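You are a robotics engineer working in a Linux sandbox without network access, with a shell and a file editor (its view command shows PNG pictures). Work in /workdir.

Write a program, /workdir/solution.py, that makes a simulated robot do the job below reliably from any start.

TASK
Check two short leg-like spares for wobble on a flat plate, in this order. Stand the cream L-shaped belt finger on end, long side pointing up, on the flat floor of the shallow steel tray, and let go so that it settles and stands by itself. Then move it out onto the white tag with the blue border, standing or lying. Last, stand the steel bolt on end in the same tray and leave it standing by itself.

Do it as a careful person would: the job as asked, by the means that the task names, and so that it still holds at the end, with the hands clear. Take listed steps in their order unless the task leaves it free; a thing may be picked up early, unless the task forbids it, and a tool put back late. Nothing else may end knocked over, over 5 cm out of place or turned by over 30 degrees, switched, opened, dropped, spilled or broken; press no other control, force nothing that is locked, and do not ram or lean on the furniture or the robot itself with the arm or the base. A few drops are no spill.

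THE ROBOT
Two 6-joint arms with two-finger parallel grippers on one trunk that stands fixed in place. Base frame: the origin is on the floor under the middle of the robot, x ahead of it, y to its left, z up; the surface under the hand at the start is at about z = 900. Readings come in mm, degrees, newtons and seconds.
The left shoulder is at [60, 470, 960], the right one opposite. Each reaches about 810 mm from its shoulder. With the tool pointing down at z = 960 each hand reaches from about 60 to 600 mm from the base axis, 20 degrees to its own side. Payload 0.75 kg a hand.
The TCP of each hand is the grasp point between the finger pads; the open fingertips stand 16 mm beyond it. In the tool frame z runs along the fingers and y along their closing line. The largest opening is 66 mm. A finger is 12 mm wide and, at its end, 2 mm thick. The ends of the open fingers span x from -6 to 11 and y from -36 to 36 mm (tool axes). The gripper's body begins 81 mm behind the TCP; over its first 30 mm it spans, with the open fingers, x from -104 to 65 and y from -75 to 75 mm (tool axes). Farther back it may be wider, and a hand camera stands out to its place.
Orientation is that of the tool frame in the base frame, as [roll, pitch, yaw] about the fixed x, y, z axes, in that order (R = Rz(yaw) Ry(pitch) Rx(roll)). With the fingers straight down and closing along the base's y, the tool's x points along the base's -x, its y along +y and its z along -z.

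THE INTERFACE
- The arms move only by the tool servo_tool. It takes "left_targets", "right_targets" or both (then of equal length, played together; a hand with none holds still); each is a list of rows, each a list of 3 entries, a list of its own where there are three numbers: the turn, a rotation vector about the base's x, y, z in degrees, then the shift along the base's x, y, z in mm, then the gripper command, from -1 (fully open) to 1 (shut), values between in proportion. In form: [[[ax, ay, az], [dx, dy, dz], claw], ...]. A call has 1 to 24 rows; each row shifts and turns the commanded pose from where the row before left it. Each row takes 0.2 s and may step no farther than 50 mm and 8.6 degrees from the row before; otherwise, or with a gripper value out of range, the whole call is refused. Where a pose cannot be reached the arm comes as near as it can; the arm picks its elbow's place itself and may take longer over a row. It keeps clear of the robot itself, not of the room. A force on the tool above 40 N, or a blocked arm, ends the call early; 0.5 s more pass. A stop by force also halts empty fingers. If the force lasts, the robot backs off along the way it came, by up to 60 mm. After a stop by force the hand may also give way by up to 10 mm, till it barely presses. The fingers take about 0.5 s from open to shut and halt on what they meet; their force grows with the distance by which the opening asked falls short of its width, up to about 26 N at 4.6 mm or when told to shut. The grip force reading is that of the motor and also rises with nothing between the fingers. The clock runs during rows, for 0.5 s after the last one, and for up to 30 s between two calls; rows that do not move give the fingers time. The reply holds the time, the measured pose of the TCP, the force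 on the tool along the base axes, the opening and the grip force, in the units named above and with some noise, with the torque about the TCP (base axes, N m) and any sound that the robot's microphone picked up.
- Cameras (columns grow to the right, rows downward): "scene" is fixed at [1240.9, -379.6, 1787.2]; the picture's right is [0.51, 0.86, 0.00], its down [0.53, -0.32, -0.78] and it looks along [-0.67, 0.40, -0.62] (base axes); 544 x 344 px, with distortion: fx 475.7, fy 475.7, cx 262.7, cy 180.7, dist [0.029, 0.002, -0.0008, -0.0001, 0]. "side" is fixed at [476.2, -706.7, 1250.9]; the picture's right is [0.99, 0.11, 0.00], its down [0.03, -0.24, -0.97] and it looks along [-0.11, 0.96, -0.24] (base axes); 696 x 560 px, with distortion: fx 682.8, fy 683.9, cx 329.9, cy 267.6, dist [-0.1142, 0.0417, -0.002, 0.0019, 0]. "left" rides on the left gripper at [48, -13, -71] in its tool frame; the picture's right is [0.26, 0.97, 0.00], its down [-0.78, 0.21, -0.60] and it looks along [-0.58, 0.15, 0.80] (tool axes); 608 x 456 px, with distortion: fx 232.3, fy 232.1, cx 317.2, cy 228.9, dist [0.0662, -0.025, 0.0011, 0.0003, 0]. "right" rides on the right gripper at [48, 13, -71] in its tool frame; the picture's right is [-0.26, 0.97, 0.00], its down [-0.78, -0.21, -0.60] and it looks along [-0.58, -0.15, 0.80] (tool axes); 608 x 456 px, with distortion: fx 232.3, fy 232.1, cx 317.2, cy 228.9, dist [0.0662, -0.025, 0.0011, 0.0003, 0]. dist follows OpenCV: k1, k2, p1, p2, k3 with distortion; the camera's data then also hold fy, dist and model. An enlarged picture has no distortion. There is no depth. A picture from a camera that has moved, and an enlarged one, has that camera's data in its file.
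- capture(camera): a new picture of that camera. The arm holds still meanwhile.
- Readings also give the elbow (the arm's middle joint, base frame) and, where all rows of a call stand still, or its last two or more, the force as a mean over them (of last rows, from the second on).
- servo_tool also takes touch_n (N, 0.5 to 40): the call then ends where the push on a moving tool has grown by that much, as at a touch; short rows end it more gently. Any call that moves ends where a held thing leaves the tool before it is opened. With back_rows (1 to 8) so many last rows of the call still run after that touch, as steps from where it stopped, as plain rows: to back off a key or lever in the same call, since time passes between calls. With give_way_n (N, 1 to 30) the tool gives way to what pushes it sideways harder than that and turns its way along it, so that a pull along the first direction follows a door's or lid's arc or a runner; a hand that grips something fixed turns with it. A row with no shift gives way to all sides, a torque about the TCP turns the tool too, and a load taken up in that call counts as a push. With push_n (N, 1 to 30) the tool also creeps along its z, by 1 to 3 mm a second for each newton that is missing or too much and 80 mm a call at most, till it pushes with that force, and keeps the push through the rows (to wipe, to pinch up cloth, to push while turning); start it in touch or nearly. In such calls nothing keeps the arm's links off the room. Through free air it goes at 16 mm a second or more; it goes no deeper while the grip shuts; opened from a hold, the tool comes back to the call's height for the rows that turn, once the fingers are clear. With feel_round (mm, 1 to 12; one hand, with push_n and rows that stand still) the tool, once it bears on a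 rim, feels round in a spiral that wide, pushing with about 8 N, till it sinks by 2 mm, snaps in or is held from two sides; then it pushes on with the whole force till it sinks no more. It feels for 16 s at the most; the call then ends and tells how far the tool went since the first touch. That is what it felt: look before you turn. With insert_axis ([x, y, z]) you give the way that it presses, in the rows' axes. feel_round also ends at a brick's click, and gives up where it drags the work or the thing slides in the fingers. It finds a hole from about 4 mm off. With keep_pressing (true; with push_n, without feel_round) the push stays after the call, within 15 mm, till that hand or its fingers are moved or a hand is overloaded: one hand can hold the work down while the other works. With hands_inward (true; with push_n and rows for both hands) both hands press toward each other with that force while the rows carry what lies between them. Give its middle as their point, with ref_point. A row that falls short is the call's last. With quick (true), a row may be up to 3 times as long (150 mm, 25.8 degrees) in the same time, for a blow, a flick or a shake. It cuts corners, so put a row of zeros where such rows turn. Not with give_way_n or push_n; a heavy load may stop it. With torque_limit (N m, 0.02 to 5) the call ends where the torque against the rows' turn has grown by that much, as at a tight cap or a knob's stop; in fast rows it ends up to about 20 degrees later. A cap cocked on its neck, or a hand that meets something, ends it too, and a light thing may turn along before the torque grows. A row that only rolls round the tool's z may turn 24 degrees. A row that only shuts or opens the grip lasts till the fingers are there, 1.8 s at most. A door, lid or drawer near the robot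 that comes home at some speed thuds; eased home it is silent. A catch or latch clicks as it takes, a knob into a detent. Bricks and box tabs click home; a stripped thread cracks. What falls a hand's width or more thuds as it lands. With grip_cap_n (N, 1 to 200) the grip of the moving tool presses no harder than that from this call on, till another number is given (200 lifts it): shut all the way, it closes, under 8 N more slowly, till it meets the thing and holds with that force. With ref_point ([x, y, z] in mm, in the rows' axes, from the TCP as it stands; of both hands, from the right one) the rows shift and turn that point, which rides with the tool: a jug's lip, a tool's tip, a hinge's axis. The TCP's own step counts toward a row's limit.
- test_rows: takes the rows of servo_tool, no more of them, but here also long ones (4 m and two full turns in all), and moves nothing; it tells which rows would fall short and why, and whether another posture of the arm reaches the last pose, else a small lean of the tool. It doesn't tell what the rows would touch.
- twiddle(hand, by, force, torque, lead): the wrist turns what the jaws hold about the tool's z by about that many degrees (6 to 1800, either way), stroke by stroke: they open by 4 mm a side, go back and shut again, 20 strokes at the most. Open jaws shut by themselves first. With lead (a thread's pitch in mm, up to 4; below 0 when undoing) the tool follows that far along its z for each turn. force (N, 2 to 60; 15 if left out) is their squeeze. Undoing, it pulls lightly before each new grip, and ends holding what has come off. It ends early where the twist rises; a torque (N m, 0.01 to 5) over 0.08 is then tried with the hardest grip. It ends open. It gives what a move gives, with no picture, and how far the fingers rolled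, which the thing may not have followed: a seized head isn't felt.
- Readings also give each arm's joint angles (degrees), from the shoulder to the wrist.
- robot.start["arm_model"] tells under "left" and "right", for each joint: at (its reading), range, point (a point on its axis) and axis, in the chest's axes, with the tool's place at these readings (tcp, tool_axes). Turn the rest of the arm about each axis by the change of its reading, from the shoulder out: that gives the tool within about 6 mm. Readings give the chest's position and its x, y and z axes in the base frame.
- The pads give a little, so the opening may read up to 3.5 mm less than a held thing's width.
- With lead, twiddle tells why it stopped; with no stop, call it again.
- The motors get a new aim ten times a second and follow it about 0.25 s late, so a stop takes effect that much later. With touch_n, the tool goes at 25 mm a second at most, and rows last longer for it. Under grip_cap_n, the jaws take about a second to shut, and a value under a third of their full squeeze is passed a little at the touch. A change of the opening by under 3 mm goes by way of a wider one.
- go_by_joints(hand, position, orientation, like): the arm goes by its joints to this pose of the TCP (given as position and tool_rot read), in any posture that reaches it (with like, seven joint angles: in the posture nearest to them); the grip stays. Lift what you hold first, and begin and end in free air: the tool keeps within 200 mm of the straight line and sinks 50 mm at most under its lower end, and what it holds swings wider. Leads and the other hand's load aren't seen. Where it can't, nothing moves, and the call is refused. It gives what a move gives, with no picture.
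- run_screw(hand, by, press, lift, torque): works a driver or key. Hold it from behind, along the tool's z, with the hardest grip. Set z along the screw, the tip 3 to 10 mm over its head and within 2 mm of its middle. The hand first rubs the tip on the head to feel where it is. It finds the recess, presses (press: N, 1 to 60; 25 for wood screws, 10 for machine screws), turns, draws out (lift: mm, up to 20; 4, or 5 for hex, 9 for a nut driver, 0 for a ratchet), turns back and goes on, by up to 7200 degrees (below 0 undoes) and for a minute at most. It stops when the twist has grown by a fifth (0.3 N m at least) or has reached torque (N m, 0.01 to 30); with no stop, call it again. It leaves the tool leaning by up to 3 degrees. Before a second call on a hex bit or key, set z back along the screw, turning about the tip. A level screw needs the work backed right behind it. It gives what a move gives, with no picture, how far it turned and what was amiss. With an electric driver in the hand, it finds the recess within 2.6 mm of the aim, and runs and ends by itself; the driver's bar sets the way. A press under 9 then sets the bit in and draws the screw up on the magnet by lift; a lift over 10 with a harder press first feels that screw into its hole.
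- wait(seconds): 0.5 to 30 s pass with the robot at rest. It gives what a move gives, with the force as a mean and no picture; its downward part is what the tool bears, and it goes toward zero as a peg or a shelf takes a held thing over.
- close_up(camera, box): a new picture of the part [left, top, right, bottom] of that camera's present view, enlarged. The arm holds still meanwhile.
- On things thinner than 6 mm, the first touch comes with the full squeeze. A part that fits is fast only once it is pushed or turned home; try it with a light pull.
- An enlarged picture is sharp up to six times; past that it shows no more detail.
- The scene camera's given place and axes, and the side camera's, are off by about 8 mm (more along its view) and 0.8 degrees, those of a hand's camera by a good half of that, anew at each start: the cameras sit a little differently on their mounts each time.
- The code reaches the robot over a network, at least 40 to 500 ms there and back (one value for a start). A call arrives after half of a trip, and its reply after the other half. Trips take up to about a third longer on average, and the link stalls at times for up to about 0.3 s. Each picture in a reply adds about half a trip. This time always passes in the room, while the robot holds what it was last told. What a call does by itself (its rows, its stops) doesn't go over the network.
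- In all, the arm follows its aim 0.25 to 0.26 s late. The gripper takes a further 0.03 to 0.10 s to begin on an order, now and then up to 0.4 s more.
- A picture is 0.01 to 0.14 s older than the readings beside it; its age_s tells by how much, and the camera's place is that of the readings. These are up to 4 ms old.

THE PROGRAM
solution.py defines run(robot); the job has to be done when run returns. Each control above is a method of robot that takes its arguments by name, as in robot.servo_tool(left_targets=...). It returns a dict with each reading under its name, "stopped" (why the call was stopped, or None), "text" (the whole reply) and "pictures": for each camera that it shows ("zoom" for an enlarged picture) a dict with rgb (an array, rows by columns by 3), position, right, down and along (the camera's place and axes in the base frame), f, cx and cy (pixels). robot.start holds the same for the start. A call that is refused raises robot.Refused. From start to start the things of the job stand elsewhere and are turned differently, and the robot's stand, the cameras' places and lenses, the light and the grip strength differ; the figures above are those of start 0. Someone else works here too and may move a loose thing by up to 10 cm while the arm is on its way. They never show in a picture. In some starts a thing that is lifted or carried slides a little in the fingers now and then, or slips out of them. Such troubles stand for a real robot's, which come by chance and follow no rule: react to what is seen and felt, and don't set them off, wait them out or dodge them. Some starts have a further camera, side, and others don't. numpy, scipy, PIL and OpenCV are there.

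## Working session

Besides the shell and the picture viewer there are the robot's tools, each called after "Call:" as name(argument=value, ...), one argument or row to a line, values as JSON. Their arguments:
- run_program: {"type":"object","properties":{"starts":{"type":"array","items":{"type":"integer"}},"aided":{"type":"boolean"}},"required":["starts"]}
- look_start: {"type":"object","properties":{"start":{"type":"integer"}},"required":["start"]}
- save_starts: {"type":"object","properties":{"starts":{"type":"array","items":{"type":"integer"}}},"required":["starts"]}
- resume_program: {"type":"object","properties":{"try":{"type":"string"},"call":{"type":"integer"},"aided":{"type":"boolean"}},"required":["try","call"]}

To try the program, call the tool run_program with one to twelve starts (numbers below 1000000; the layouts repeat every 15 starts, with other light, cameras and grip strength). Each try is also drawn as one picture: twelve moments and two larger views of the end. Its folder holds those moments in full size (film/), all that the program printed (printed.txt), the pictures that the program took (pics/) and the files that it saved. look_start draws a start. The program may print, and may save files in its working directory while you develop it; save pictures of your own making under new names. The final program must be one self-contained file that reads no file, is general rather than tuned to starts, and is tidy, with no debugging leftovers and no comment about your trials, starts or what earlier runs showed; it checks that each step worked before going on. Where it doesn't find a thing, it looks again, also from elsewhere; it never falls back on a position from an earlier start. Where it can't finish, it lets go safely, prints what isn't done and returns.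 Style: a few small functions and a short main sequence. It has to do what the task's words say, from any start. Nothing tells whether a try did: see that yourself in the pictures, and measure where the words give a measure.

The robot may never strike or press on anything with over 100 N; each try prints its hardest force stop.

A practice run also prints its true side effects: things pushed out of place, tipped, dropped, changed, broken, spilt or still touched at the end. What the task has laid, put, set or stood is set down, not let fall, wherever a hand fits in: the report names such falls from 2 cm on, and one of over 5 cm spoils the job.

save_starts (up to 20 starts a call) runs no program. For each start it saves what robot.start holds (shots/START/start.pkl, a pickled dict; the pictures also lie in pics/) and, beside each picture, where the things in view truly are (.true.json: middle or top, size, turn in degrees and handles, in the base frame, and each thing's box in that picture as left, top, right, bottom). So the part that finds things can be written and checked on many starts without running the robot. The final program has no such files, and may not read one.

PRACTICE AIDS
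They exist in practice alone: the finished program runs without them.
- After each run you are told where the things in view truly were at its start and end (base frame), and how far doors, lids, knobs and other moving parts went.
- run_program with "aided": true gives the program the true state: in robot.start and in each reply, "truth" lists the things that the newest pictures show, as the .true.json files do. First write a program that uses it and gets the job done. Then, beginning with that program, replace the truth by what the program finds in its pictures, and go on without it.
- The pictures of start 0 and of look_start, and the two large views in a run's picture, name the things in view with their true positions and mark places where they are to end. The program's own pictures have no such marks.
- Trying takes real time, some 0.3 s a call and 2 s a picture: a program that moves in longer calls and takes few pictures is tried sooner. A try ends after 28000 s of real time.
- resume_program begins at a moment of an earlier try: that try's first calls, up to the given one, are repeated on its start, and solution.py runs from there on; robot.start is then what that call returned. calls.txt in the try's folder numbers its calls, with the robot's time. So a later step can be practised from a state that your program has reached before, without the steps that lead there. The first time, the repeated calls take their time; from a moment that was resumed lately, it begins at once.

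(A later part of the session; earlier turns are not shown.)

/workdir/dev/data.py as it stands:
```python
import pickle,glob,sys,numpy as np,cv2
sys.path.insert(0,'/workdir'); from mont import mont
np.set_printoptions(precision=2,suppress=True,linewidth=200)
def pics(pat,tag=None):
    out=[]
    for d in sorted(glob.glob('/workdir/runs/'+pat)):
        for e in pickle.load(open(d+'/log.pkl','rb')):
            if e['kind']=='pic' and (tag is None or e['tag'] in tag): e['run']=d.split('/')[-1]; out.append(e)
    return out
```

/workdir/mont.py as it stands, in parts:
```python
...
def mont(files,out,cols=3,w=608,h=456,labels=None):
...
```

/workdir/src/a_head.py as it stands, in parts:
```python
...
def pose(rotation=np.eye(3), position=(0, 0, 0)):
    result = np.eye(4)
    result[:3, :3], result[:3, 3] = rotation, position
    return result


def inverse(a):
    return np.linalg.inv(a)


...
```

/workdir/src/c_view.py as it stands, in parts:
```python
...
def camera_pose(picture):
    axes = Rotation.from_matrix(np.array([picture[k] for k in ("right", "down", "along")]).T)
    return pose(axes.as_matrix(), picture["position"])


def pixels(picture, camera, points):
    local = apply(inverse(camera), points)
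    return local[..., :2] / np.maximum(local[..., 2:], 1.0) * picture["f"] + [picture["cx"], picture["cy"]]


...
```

```bash
cd /workdir; cat dev/t1.py dev/t2.py; cat dev/exp4.py; cat dev/exp6.py; cat dev/an1.py
```

```text
from vis import *
ims=[];lab=[]
def one(p,th,c,name):
    v=mkview(p); t=time.time(); s,T=v.search(th,np.array(c),40,all_rotations(th.rests[:1]),2)
    print(name,th.name,'%.2f'%s,apply(T,th.shape.middle),T[:3,2],'%.1fs'%(time.time()-t)); ims.append(draw(v,[(th.shape,T)],2,25)); lab.append(name)
import json
def zp(n):
    p=json.load(open(f'/workdir/runs/002_start0/pics/00{n}_zoom.json')); p['rgb']=cv2.imread(f'/workdir/runs/002_start0/pics/00{n}_zoom.png')[:,:,::-1]; return p
f=[412,-31,900];b=[420,250,900]
one(zp(4),FINGER,f,'z4');one(zp(6),FINGER,f,'z6');one(zp(1),FINGER,f,'z1');one(zp(2),BOLT,b,'z2');one(zp(7),BOLT,b,'z7');one(zp(3),TRAY,[440,100,900],'z3')
for e in pics('007_start16',['finger25z']): one(e['pic'],FINGER,f,'f25')
for e in pics('007_start16',['bolt25z']): one(e['pic'],BOLT,b,'b25')
for e in pics('007_start16',['scene wide']): one(e['pic'],TAG,[610,180,900],'tag')
mont(ims,'/workdir/m.png',cols=3,w=640,h=520,labels=lab)
from vis import *
def zp(n):
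    p=json.load(open(f'/workdir/runs/002_start0/pics/00{n}_zoom.json')); p['rgb']=cv2.imread(f'/workdir/runs/002_start0/pics/00{n}_zoom.png')[:,:,::-1]; return p
def calib(p,c):
    v=mkview(p); s,T=v.search(TRAY,np.array(c),40,all_rotations(TRAY.rests),2)
    for i in range(3): T=v.refine(TRAY.shape,T,[30,30,30,3,3,3],slop=1)
    if T[0,0]<0: T=T@pose(spin(Z,180))
    return pose(np.eye(3),c)@inverse(T)@v.camera
cam=calib(zp(3),[440,100,900]); print(cam[:3,3]-zp(3)['position'])
def rect(p,cam,o,a,b,ra,rb,k=16):
    v=View(p,cam); A,B=np.meshgrid(np.arange(*ra,1/k),np.arange(*rb,1/k)); P=np.array(o)+A[...,None]*a+B[...,None]*b
    uv=v.project(P).astype(np.float32); im=cv2.remap(p['rgb'][:,:,::-1].copy(),uv[...,0],uv[...,1],cv2.INTER_CUBIC)
    for x in range(ra[0],ra[1]):
        cv2.line(im,((x-ra[0])*k,0),((x-ra[0])*k,im.shape[0] if x%10==0 else 14 if x%5==0 else 6),(0,0,255),1)
    for y in range(rb[0],rb[1]):
        cv2.line(im,(0,(y-rb[0])*k),(im.shape[1] if y%10==0 else 14 if y%5==0 else 6,(y-rb[0])*k),(0,0,255),1)
    return im
w=unit(np.array([420,250,908.5])-cam[:3,3]); dn=unit(np.cross(w,X)); print(dn)
ims=[rect(zp(2),cam,[420,250,908.5],X,dn,(-35,35),(-15,15),13)]
for r in ('007_start11','007_start16','007_start6'):
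    tr=truth0(r); c=np.array(tr['weighing tray']['centre'])-[0,0,9]; cm=calib(pics(r,['scene wide'])[0]['pic'],c); b=np.array(tr['bolt']['centre'])-[0,0,.5]
    w=unit(b-cm[:3,3]); dn=unit(np.cross(w,X)); print(r,w)
    ims.append(rect(pics(r,['scene bolt'])[0]['pic'],cm,b,X,dn,(-35,35),(-15,15),13))
mont(ims,'/workdir/m.png',cols=2,w=910,h=390)
def run(robot):
    log=[]
    try: work(robot,log)
    finally: pickle.dump(log,open('log.pkl','wb'))
def brief(a,tag,name=None):
    t=[x for x in a.r.get('truth',[]) if x['name']==name]
    print(tag,np.round(a.T[:3,3],1),'cmd',np.round(a.cmd[2,3],1),'rot',a.r[a.h+'_tool_rot'],'F',a.F,'gap',a.gap,a.r['stopped'] or '',*[(x['centre'],x['tilt'],x['foot_top_z'][0]) for x in t])
def work(robot,log):
    N='spare belt finger'
    tr=robot.start['truth']; c=np.array(thing(tr,'weighing tray')['centre']); f=np.array(thing(tr,N)['centre'])
    h='left' if f[1]>-100 else 'right'; sg=1 if h=='left' else -1
    o=Arm(robot,'right' if h=='left' else 'left',log); o.goto(tool([250,-400*sg,1150],20*sg,0))
    a=Arm(robot,h,log)
    g=np.array([f[0],f[1]+26,917])
    a.goto(tool(g+[0,0,110],90,-30))
    a.claw=1-50/33
    a.line(tool(g+[0,0,25],90,-30)); settle(a,tool(g+[0,0,20],90,-30)); a.snap('hover')
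    for i in range(14):
        a.shift([0,0,-2.5]); brief(a,'dn')
        if i in (5,8,13): a.snap('dn%d'%i); zoom_on(a,'side',g,120,'side dn%d'%i)
    a.shift([0,0,5]); brief(a,'up')
    a.grip(0); brief(a,'grip',N); a.snap('grip'); zoom_on(a,'side',g,120,'side grip')
    a.shift([0,0,40],step=10); brief(a,'lift',N); a.snap('lift'); zoom_on(a,'side',g+[0,0,30],120,'side lift')
    a.shift([0,0,70]); 
    d=c-shoulder(h); az=np.degrees(np.arctan2(d[1],d[0]))
    P=np.array([c[0],c[1],900+75+25]); a.goto(tool(P+[0,0,45],az+30*sg,60)); a.line(tool(P,az+30*sg,60)); settle(a,tool(P,az+30*sg,60))
    a.snap('above');zoom_on(a,'side',P-[0,0,40],180,'side above'); a.play([a.cmd]); brief(a,'above',N)
    r=a.play([a.cmd]*12,push_n=4,insert_axis=[0,0,-1]); brief(a,'push',N); print(r['text'][-400:])
    a.snap('push');zoom_on(a,'side',P-[0,0,60],180,'side push')
    for gp in (26,32,45,60): a.grip(gp); brief(a,'open',N)
    a.shift(-a.T[:3,2]*60,step=10); a.snap('back'); a.play([a.cmd]); brief(a,'back',N)
def run(robot):
    log=[]
    a=Arm(robot,'right',log)
    q0=np.array([25,25,65,-30,55,40.]); a.joints(q0)
    f=lambda v:' '.join('%5.1f'%x for x in v)
    q=q0.copy(); print('start',f(q-a.q))
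    for j,steps in [(1,[-6,-1,-1,1,1,1,1,1,1,6,-1,-1,-1,-1,-1,-3]),(2,[-6,-1,1,1,1,1,6,-1,-1,-1,-1]),(4,[-20,-1,1,1,1,20,-1,-1,-1]),(0,[5,-.5,-.5,-.5,-4])]:
        for s in steps:
            q[j]+=s; b=a.q.copy(); a.joints(q); print(j,'%5.1f'%s,'moved',f(a.q-b),' e',f(q-a.q))
    b=a.q.copy(); a.read(robot.wait(seconds=10)); print('wait moved',f(a.q-b),' e',f(q-a.q))
    for k in range(3):
        for qq in ([45,5,100,-60,40,80.],q0):
            T=fk('right',np.array(qq)); r=robot.go_by_joints(hand='right',position=T[:3,3].tolist(),orientation=Rot.from_matrix(T[:3,:3]).as_euler('xyz',degrees=True).tolist(),like=np.insert(qq,2,0).tolist()) if k==2 else a.joints(np.array(qq))
            a.read(r); print('big',k,f(np.array(qq)-a.q),np.round(a.T[:3,3]-T[:3,3],1),r['time'])
import sys; sys.path.insert(0,'/workdir/dev')
from kin0 import *
np.set_printoptions(precision=2,suppress=True,linewidth=200,floatmode='fixed',sign=' ')
def jac(h,q):
    T=fk(h,q); J=np.zeros((6,6))
    for i in range(6):
        d=q.copy(); d[i]+=0.01; T2=fk(h,d)
        J[:3,i]=(T2[:3,3]-T[:3,3])/1000/np.radians(.01); J[3:,i]=Rot.from_matrix(T2[:3,:3]@T[:3,:3].T).as_rotvec()/np.radians(.01)
    return J
if __name__=='__main__':
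  for d in sys.argv[1:]:
    log=pickle.load(open(d+'/log.pkl','rb')); last={}
    for e in log:
        if e['kind']!='move': continue
        qc=ikn(e['h'],e['cmd'],e['q']); tau=jac(e['h'],e['q']).T@np.r_[e['F'],e['M']]
        dq=e['q']-last.get(e['h'],e['q']); last[e['h']]=e['q']
        print(e['h'][0],'%-6s'%e['tag'],'moved',' '.join('%6.1f'%v for v in dq),' cmd-q',' '.join('%5.1f'%v for v in qc-e['q']),' tau',' '.join('%5.2f'%v for v in -tau),'S' if e['stopped'] else '')
```

View /workdir/start0/pics/000_scene.png

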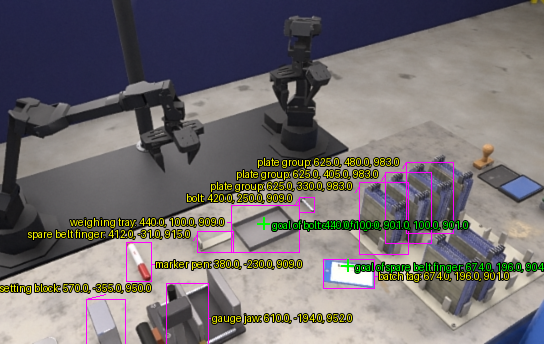

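View /workdir/m_scene.png

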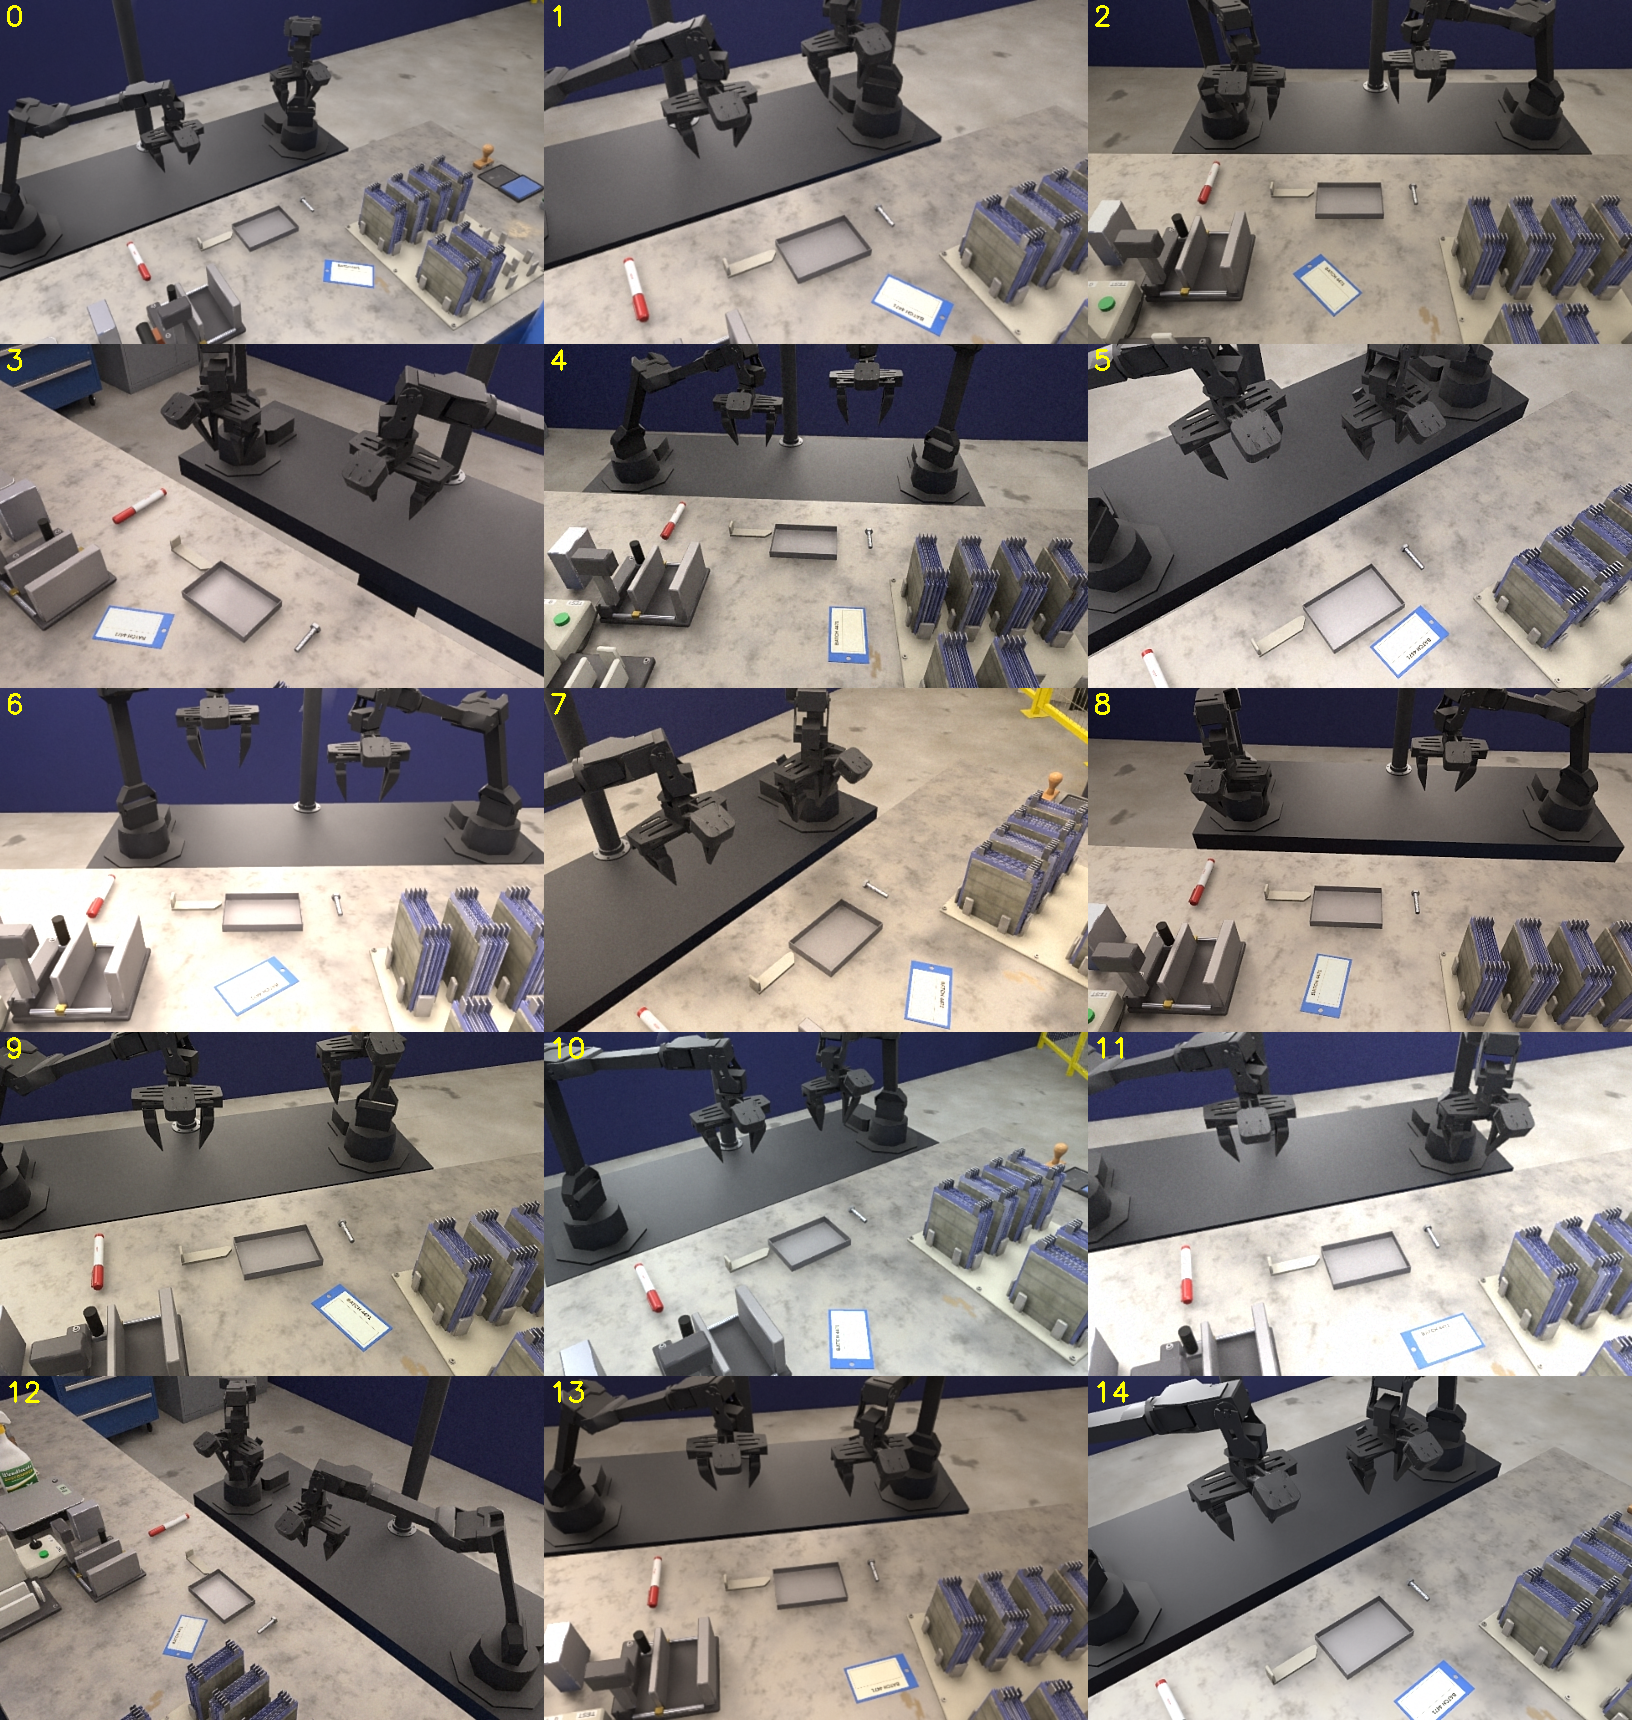

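```bash
cd /workdir/dev; cat > v2.py <<'E'
from vis import *
ims=[];lab=[]
for e in pics('006_start0',['hover','grip','above','back'])+pics('007_start16',['finger25z','bolt25z','bolt60z','finger70z','bolt25']):
    ims.append(e['pic']['rgb'][:,:,::-1].copy()); lab.append(e['tag']+' %.0f'%e['gap']); print(e['tag'],e['pic']['rgb'].shape,e['pic']['f'],e['pic']['cx'],e['pic']['cy'],list(e['pic']))
mont(ims,'/workdir/m.png',cols=3,w=608,h=456,labels=lab)
E
python3 v2.py
```

```text
hover (456, 608, 3) 232.3 317.2 228.9 ['position', 'right', 'down', 'along', 'f', 'cx', 'cy', 'fy', 'dist', 'model', 'age_s', 'rgb']
grip (456, 608, 3) 232.3 317.2 228.9 ['position', 'right', 'down', 'along', 'f', 'cx', 'cy', 'fy', 'dist', 'model', 'age_s', 'rgb']
above (456, 608, 3) 232.3 317.2 228.9 ['position', 'right', 'down', 'along', 'f', 'cx', 'cy', 'fy', 'dist', 'model', 'age_s', 'rgb']
back (456, 608, 3) 232.3 317.2 228.9 ['position', 'right', 'down', 'along', 'f', 'cx', 'cy', 'fy', 'dist', 'model', 'age_s', 'rgb']
finger70z (454, 608, 3) 319.8 308.6 296.9 ['position', 'right', 'down', 'along', 'f', 'cx', 'cy', 'age_s', 'rgb']
finger25z (454, 608, 3) 269.8 300.1 275.3 ['position', 'right', 'down', 'along', 'f', 'cx', 'cy', 'age_s', 'rgb']
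bolt60z (454, 608, 3) 523.1 332.3 248.9 ['position', 'right', 'down', 'along', 'f', 'cx', 'cy', 'age_s', 'rgb']
bolt25 (456, 608, 3) 232.3 317.2 228.9 ['position', 'right', 'down', 'along', 'f', 'cx', 'cy', 'fy', 'dist', 'model', 'age_s', 'rgb']
bolt25z (454, 608, 3) 461.8 301.6 280.8 ['position', 'right', 'down', 'along', 'f', 'cx', 'cy', 'age_s', 'rgb']
```

View /workdir/m.png

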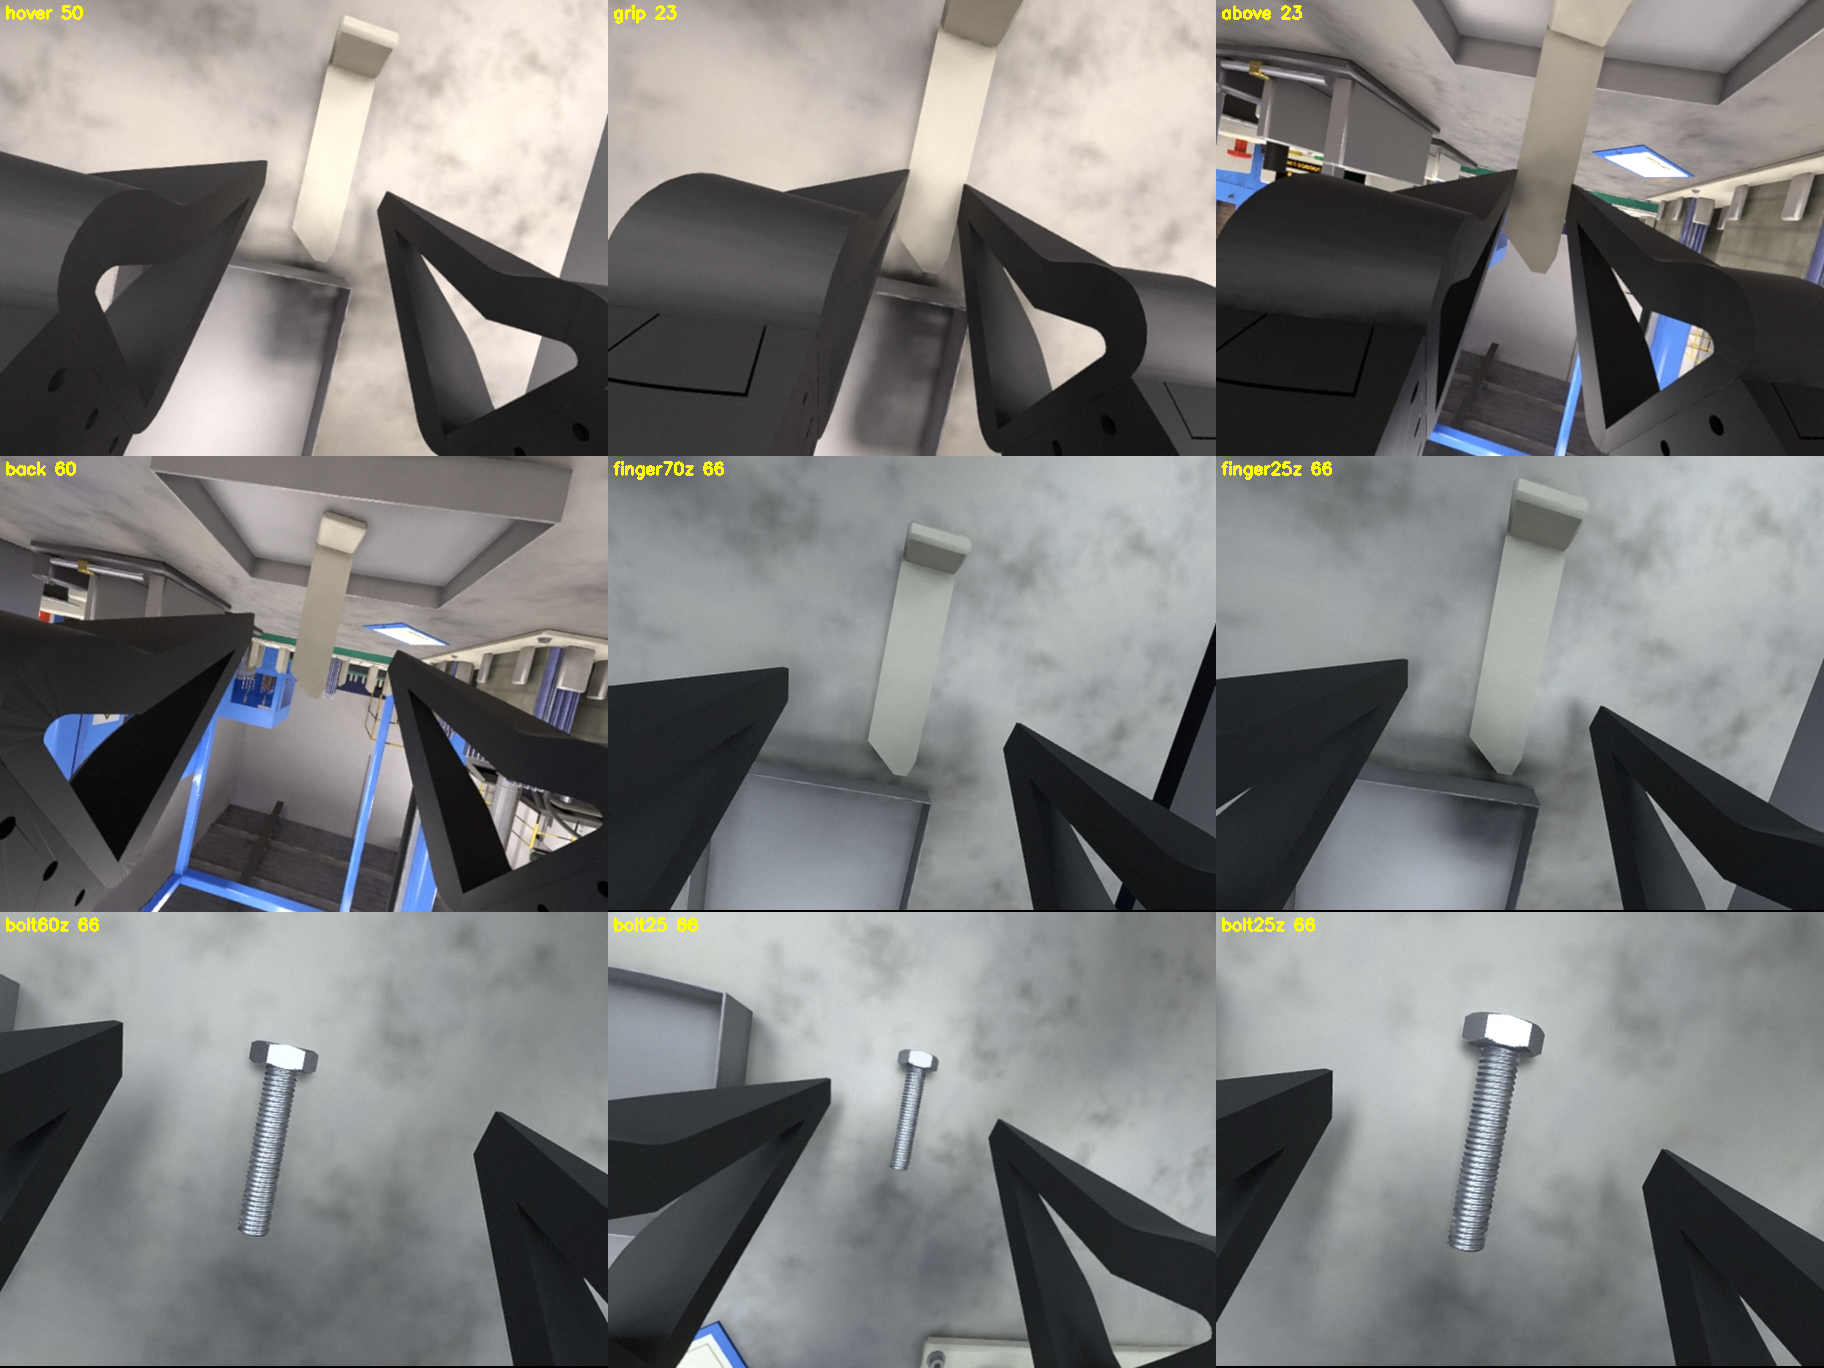

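```bash
cd /workdir/dev; cat > v3.py <<'E'
from vis import *
ims=[];lab=[]
for s in range(12):
    st=pickle.load(open(f'/workdir/shots/{s}/start.pkl','rb'))
    for h in ('left','right'):
        p=st['pictures'][h]; T=pose(Rotation.from_euler('xyz',st[h+'_tool_rot'],degrees=True).as_matrix(),st[h+'_position'])
        C=inverse(T)@camera_pose(p)
        print(s,h,C[:3,3],C[:3,2],p['f'],p['cx'],p['cy'],st[h+'_finger_gap'])
        im=np.clip((p['rgb'][:,:,::-1]/255.)**0.5*255,0,255).astype(np.uint8).copy()
        uv=pixels(p,C,[[0,33,13.5],[0,-33,13.5]])
        for u in uv: cv2.circle(im,tuple(int(x) for x in u),2,(0,0,255),-1)
        ims.append(im[100:300,160:460]); lab.append(f'{s}{h[0]}')
mont(ims,'/workdir/m.png',cols=4,w=450,h=300,labels=lab)
E
python3 v3.py
```

```text
0 left [ 48.91 -11.51 -71.64] [-0.58  0.15  0.8 ] 232.3 317.2 228.9 66.0
0 right [ 48.59  13.57 -69.81] [-0.58 -0.15  0.8 ] 232.3 317.2 228.9 66.0
1 left [ 46.34 -13.88 -68.88] [-0.58  0.15  0.8 ] 232.3 317.2 228.9 66.0
1 right [ 48.56  11.84 -69.31] [-0.58 -0.15  0.8 ] 232.3 317.2 228.9 66.0
2 left [ 48.88 -14.31 -72.04] [-0.58  0.15  0.8 ] 232.3 317.2 228.9 66.0
2 right [ 48.57  12.44 -70.11] [-0.58 -0.15  0.8 ] 232.3 317.2 228.9 66.0
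3 left [ 49.38 -12.73 -71.79] [-0.58  0.15  0.8 ] 232.3 317.2 228.9 66.0
3 right [ 48.84  13.3  -69.94] [-0.58 -0.15  0.8 ] 232.3 317.2 228.9 66.0
4 left [ 49.1  -12.68 -71.47] [-0.58  0.15  0.8 ] 232.3 317.2 228.9 66.0
4 right [ 48.57  12.86 -70.49] [-0.58 -0.15  0.8 ] 232.3 317.2 228.9 66.0
5 left [ 48.78 -13.78 -71.86] [-0.58  0.15  0.8 ] 232.3 317.2 228.9 66.0
5 right [ 48.49  12.21 -70.25] [-0.58 -0.15  0.8 ] 232.3 317.2 228.9 66.0
6 left [ 49.48 -12.65 -71.78] [-0.58  0.15  0.8 ] 232.3 317.2 228.9 65.9
6 right [ 48.92  13.4  -69.82] [-0.58 -0.15  0.8 ] 232.3 317.2 228.9 65.9
7 left [ 49.23 -13.08 -71.59] [-0.58  0.15  0.8 ] 232.3 317.2 228.9 66.1
7 right [ 48.79  12.84 -70.22] [-0.58 -0.15  0.8 ] 232.3 317.2 228.9 66.1
8 left [ 46.88 -13.   -71.84] [-0.58  0.15  0.8 ] 232.3 317.2 228.9 66.1
8 right [ 47.31  12.41 -70.07] [-0.58 -0.15  0.8 ] 232.3 317.2 228.9 66.1
9 left [ 48.87 -13.93 -70.32] [-0.58  0.16  0.8 ] 232.3 317.2 228.9 66.0
9 right [ 47.87  12.03 -70.12] [-0.58 -0.15  0.8 ] 232.3 317.2 228.9 66.0
10 left [ 47.17 -13.71 -71.35] [-0.58  0.15  0.8 ] 232.3 317.2 228.9 65.9
10 right [ 47.87  12.13 -70.11] [-0.58 -0.15  0.8 ] 232.3 317.2 228.9 65.9
11 left [ 48.77 -12.36 -70.88] [-0.58  0.15  0.8 ] 232.3 317.2 228.9 65.9
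11 right [ 48.64  12.85 -69.98] [-0.58 -0.15  0.8 ] 232.3 317.2 228.9 65.9
```

View /workdir/m.png

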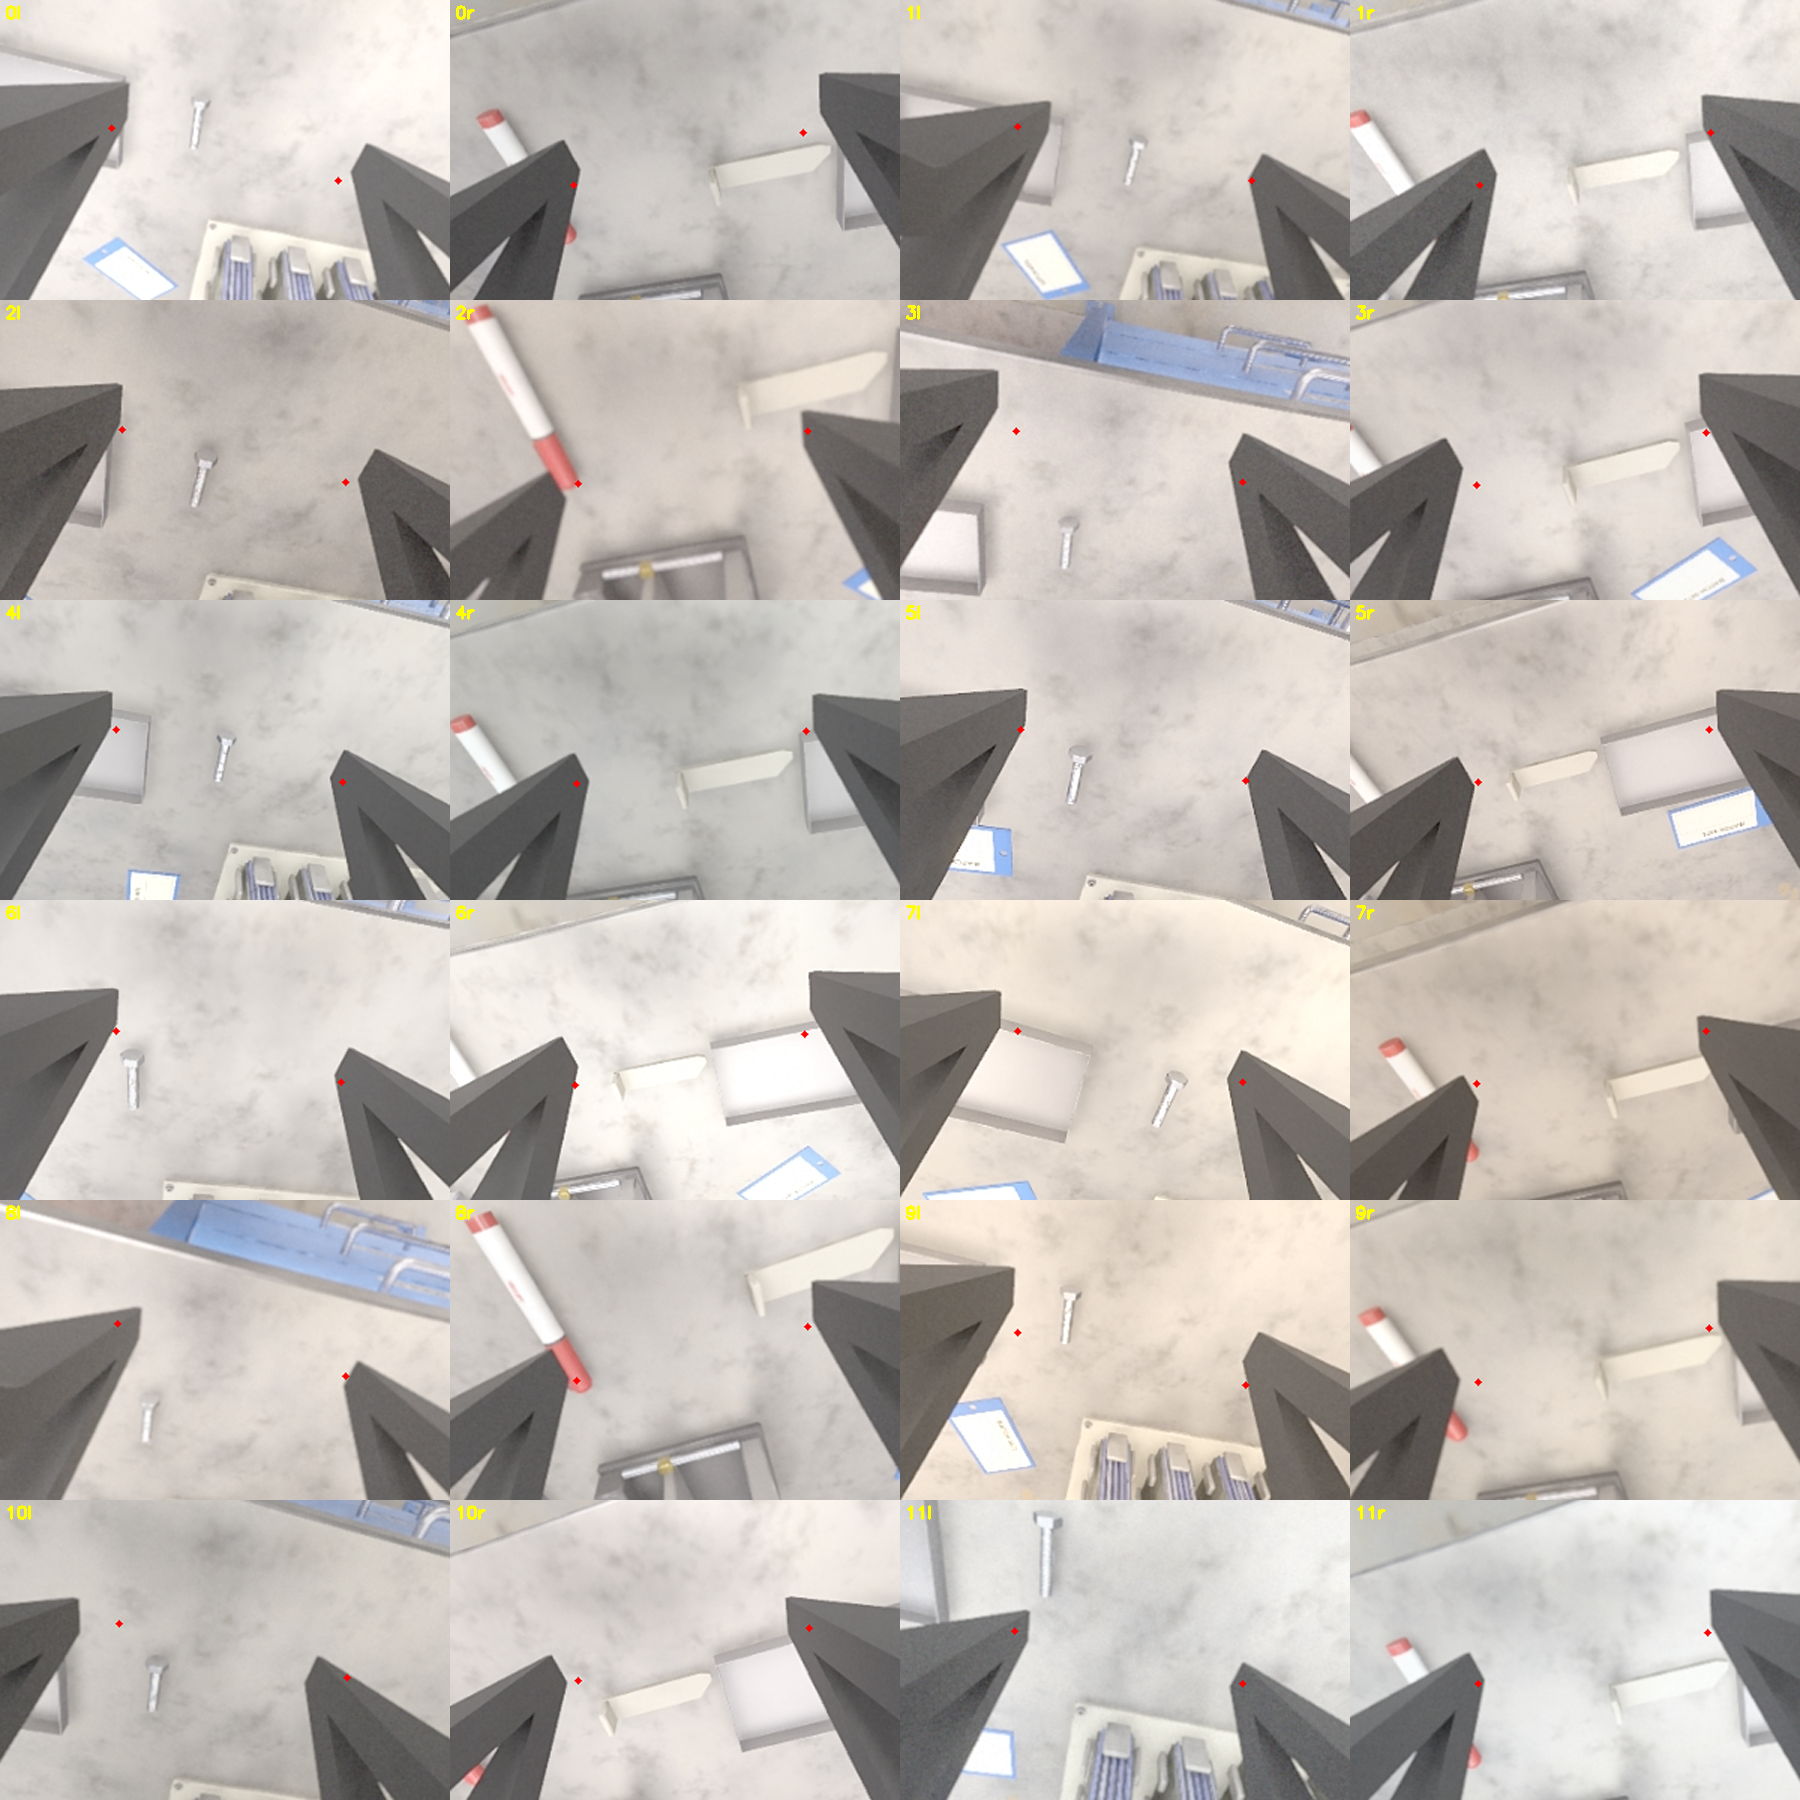

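```bash
cd /workdir/dev; cat > jaw.py <<'E'
from vis import *
from scipy.optimize import least_squares
from scipy.sparse import lil_matrix
def nominal(h):
    s=1 if h=='left' else -1
    return s
obs=[];Cs={'left':[],'right':[]}
for s in range(20):
    st=pickle.load(open(f'/workdir/shots/{s}/start.pkl','rb'))
    for h in ('left','right'):
        p=st['pictures'][h]; T=pose(Rotation.from_euler('xyz',st[h+'_tool_rot'],degrees=True).as_matrix(),st[h+'_position'])
        C=inverse(T)@camera_pose(p); Cs[h].append(C); obs.append((f'{s}{h}',h,p,st[h+'_finger_gap']))
for h in Cs:
    a=np.array(Cs[h]); print(h,a.mean(0).round(4).tolist(),a[:,:3,3].std(0))
    print(Rotation.from_matrix(a[:,:3,:3]).mean().as_euler('xyz',degrees=True))
for e in pics('00[4-7]*'):
    if e['cam'] in Cs:
        C=inverse(e['T'])@camera_pose(e['pic']); print(e['run'],e['tag'],e['cam'],e['gap'],C[:3,3],Rotation.from_matrix(C[:3,:3]).as_euler('xyz',degrees=True))
E
python3 jaw.py
```

```text
left [[0.2558, -0.7758, -0.5768, 48.3463], [0.9667, 0.2051, 0.1529, -13.0421], [-0.0003, -0.5967, 0.8024, -71.4267], [0.0, 0.0, 0.0, 1.0]] [1.   0.78 0.71]
[-36.64   0.02  75.18]
right [[-0.2561, -0.7755, -0.577, 48.1739], [0.9666, -0.2057, -0.1526, 12.6399], [-0.0004, -0.5968, 0.8024, -69.8236], [0.0, 0.0, 0.0, 1.0]] [0.78 0.5  0.77]
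[-36.64   0.02 104.84]
004_start0 left 0 0 left 66.0 [ 49.91 -12.55 -72.09] [-36.5    0.02  75.1 ]
004_start0 left 0 30 left 66.0 [ 48.84 -12.34 -72.39] [-36.59   0.02  75.17]
004_start0 left 25 45 left 66.0 [ 48.29 -11.91 -72.12] [-36.57  -0.01  75.2 ]
004_start0 left -25 45 left 66.0 [ 48.69 -12.86 -72.62] [-36.57  -0.04  75.13]
004_start0 left 25 30 left 66.0 [ 48.75 -11.93 -72.2 ] [-36.56   0.09  75.16]
004_start0 left -130 -25 left 66.0 [ 47.93 -13.68 -72.23] [-36.72  -0.11  75.17]
004_start0 left -90 -15 left 66.0 [ 48.54 -14.45 -71.73] [-36.65  -0.11  75.2 ]
004_start0 left 0 0 left 66.0 [ 49.57 -12.45 -71.84] [-36.52   0.05  75.13]
004_start0 right 0 30 right 66.0 [ 48.27  13.48 -69.73] [-36.65   0.1  104.89]
004_start0 right -25 45 right 66.0 [ 48.55  13.61 -70.26] [-36.61   0.07 104.85]
004_start0 right 25 45 right 66.0 [ 48.6   12.69 -69.58] [-36.69   0.15 104.83]
004_start0 right -25 30 right 66.0 [ 48.41  13.59 -69.99] [-36.52   0.13 104.85]
004_start0 right 0 0 right 66.0 [ 47.6   13.1  -69.78] [-36.68   0.14 104.76]
004_start2 left 0 30 left 66.0 [ 47.34 -13.97 -71.41] [-36.65   0.05  75.08]
004_start2 left 25 45 left 66.0 [ 47.46 -14.07 -71.5 ] [-36.67   0.04  75.16]
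004_start2 left -25 45 left 66.0 [ 46.72 -13.51 -70.94] [-36.64   0.09  75.12]
004_start2 left 25 30 left 66.0 [ 47.7  -14.06 -71.55] [-36.65   0.06  75.11]
004_start2 left 0 0 left 66.0 [ 47.42 -14.01 -71.46] [-36.66   0.04  75.08]
004_start2 right 0 0 right 66.0 [ 48.76  12.73 -69.94] [-36.64   0.05 104.79]
004_start2 right 0 30 right 66.0 [ 49.19  12.53 -70.43] [-36.66   0.01 104.77]
004_start2 right -25 45 right 66.0 [ 49.31  12.37 -70.41] [-36.62   0.07 104.77]
004_start2 right 25 45 right 66.0 [ 49.15  12.97 -70.77] [-36.64   0.1  104.76]
004_start2 right -25 30 right 66.0 [ 49.06  12.39 -70.36] [-36.66   0.07 104.82]
004_start2 right 130 -25 right 66.0 [ 47.14  13.07 -70.08] [-36.63  -0.05 104.77]
004_start2 right 90 -15 right 66.0 [ 47.49  13.15 -69.88] [-36.63  -0.03 104.72]
004_start2 right 0 0 right 66.0 [ 48.35  12.88 -70.2 ] [-36.67   0.04 104.8 ]
005_start0 hover110 left 66.0 [ 47.   -11.54 -71.04] [-36.88   0.1   75.05]
005_start0 hover35 left 50.0 [ 47.67 -11.78 -72.23] [-36.68   0.08  75.09]
005_start0 touch left 50.0 [ 47.67 -11.91 -72.52] [-36.71   0.04  75.11]
005_start0 grip left 0.0 [ 47.33 -11.98 -72.18] [-36.73   0.03  75.14]
005_start0 lift left 0.0 [ 47.24 -11.67 -72.44] [-36.68   0.01  75.12]
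005_start0 above left 0.0 [ 48.41 -11.55 -72.35] [-36.55   0.05  75.22]
005_start0 touch2 left 0.0 [ 48.06 -11.87 -72.47] [-36.53   0.06  75.22]
005_start0 back left 60.0 [ 47.93 -12.17 -72.47] [-36.59   0.12  75.12]
006_start0 hover left 50.0 [ 47.72 -12.04 -72.07] [-36.72  -0.    75.09]
006_start0 dn5 left 50.0 [ 47.49 -11.9  -72.55] [-36.74   0.09  75.1 ]
006_start0 dn8 left 50.0 [ 47.27 -12.   -72.32] [-36.66   0.01  75.1 ]
006_start0 dn13 left 50.2 [ 47.68 -11.84 -72.28] [-36.68   0.04  75.09]
006_start0 grip left 22.8 [ 47.39 -11.67 -72.07] [-36.73  -0.01  75.1 ]
006_start0 lift left 22.8 [ 48.05 -11.97 -72.96] [-36.72   0.04  75.15]
006_start0 above left 22.8 [ 47.92 -12.09 -72.58] [-36.55   0.03  75.13]
006_start0 push left 22.8 [ 47.82 -11.5  -72.41] [-36.56   0.01  75.22]
006_start0 back left 59.8 [ 47.92 -11.56 -72.48] [-36.54   0.04  75.18]
007_start11 finger70 left 65.9 [ 47.11 -11.06 -69.68] [-36.57   0.07  75.15]
007_start11 finger70z left 65.9 [ 47.11 -11.06 -69.68] [-36.57   0.07  75.14]
007_start11 finger25 left 65.9 [ 46.48 -10.83 -69.14] [-36.59   0.09  75.17]
007_start11 finger25z left 65.9 [ 46.35 -10.83 -69.1 ] [-36.6    0.09  75.17]
007_start11 bolt60 left 65.9 [ 48.27 -12.55 -69.08] [-36.49  -0.03  75.21]
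007_start11 bolt60z left 65.9 [ 48.23 -12.45 -68.99] [-36.48  -0.03  75.21]
007_start11 bolt25 left 65.9 [ 48.82 -12.51 -69.36] [-36.64  -0.15  75.21]
007_start11 bolt25z left 65.9 [ 48.77 -12.51 -69.27] [-36.62  -0.15  75.2 ]
007_start16 finger70 left 66.0 [ 49.5  -12.79 -70.31] [-36.7    0.05  75.1 ]
007_start16 finger70z left 66.0 [ 49.45 -12.7  -70.22] [-36.71   0.06  75.11]
007_start16 finger25 left 66.0 [ 49.31 -12.58 -70.38] [-36.6    0.09  75.16]
007_start16 finger25z left 66.0 [ 49.12 -12.58 -70.02] [-36.62   0.11  75.15]
007_start16 bolt60 left 66.0 [ 48.41 -13.86 -71.08] [-36.55  -0.01  75.21]
007_start16 bolt60z left 66.0 [ 48.31 -13.86 -70.91] [-36.52   0.01  75.2 ]
007_start16 bolt25 left 66.0 [ 47.51 -14.03 -70.81] [-36.68  -0.09  75.18]
007_start16 bolt25z left 66.0 [ 47.03 -14.02 -70.17] [-36.59  -0.03  75.14]
007_start6 finger70 right 65.9 [ 47.02  13.23 -69.55] [-36.67   0.01 104.82]
007_start6 finger70z right 65.9 [ 46.97  13.33 -69.46] [-36.66   0.01 104.8 ]
007_start6 finger25 right 65.9 [ 46.94  13.33 -69.59] [-36.63  -0.01 104.79]
007_start6 finger25z right 65.9 [ 46.84  13.32 -69.42] [-36.61   0.   104.78]
007_start6 bolt60 left 65.9 [ 49.26 -12.98 -72.17] [-36.63  -0.07  75.18]
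007_start6 bolt60z left 65.9 [ 49.24 -12.88 -72.03] [-36.62  -0.06  75.18]
007_start6 bolt25 left 65.9 [ 48.99 -12.74 -72.07] [-36.61  -0.05  75.21]
007_start6 bolt25z left 65.9 [ 49.11 -12.74 -71.91] [-36.61  -0.04  75.22]
```

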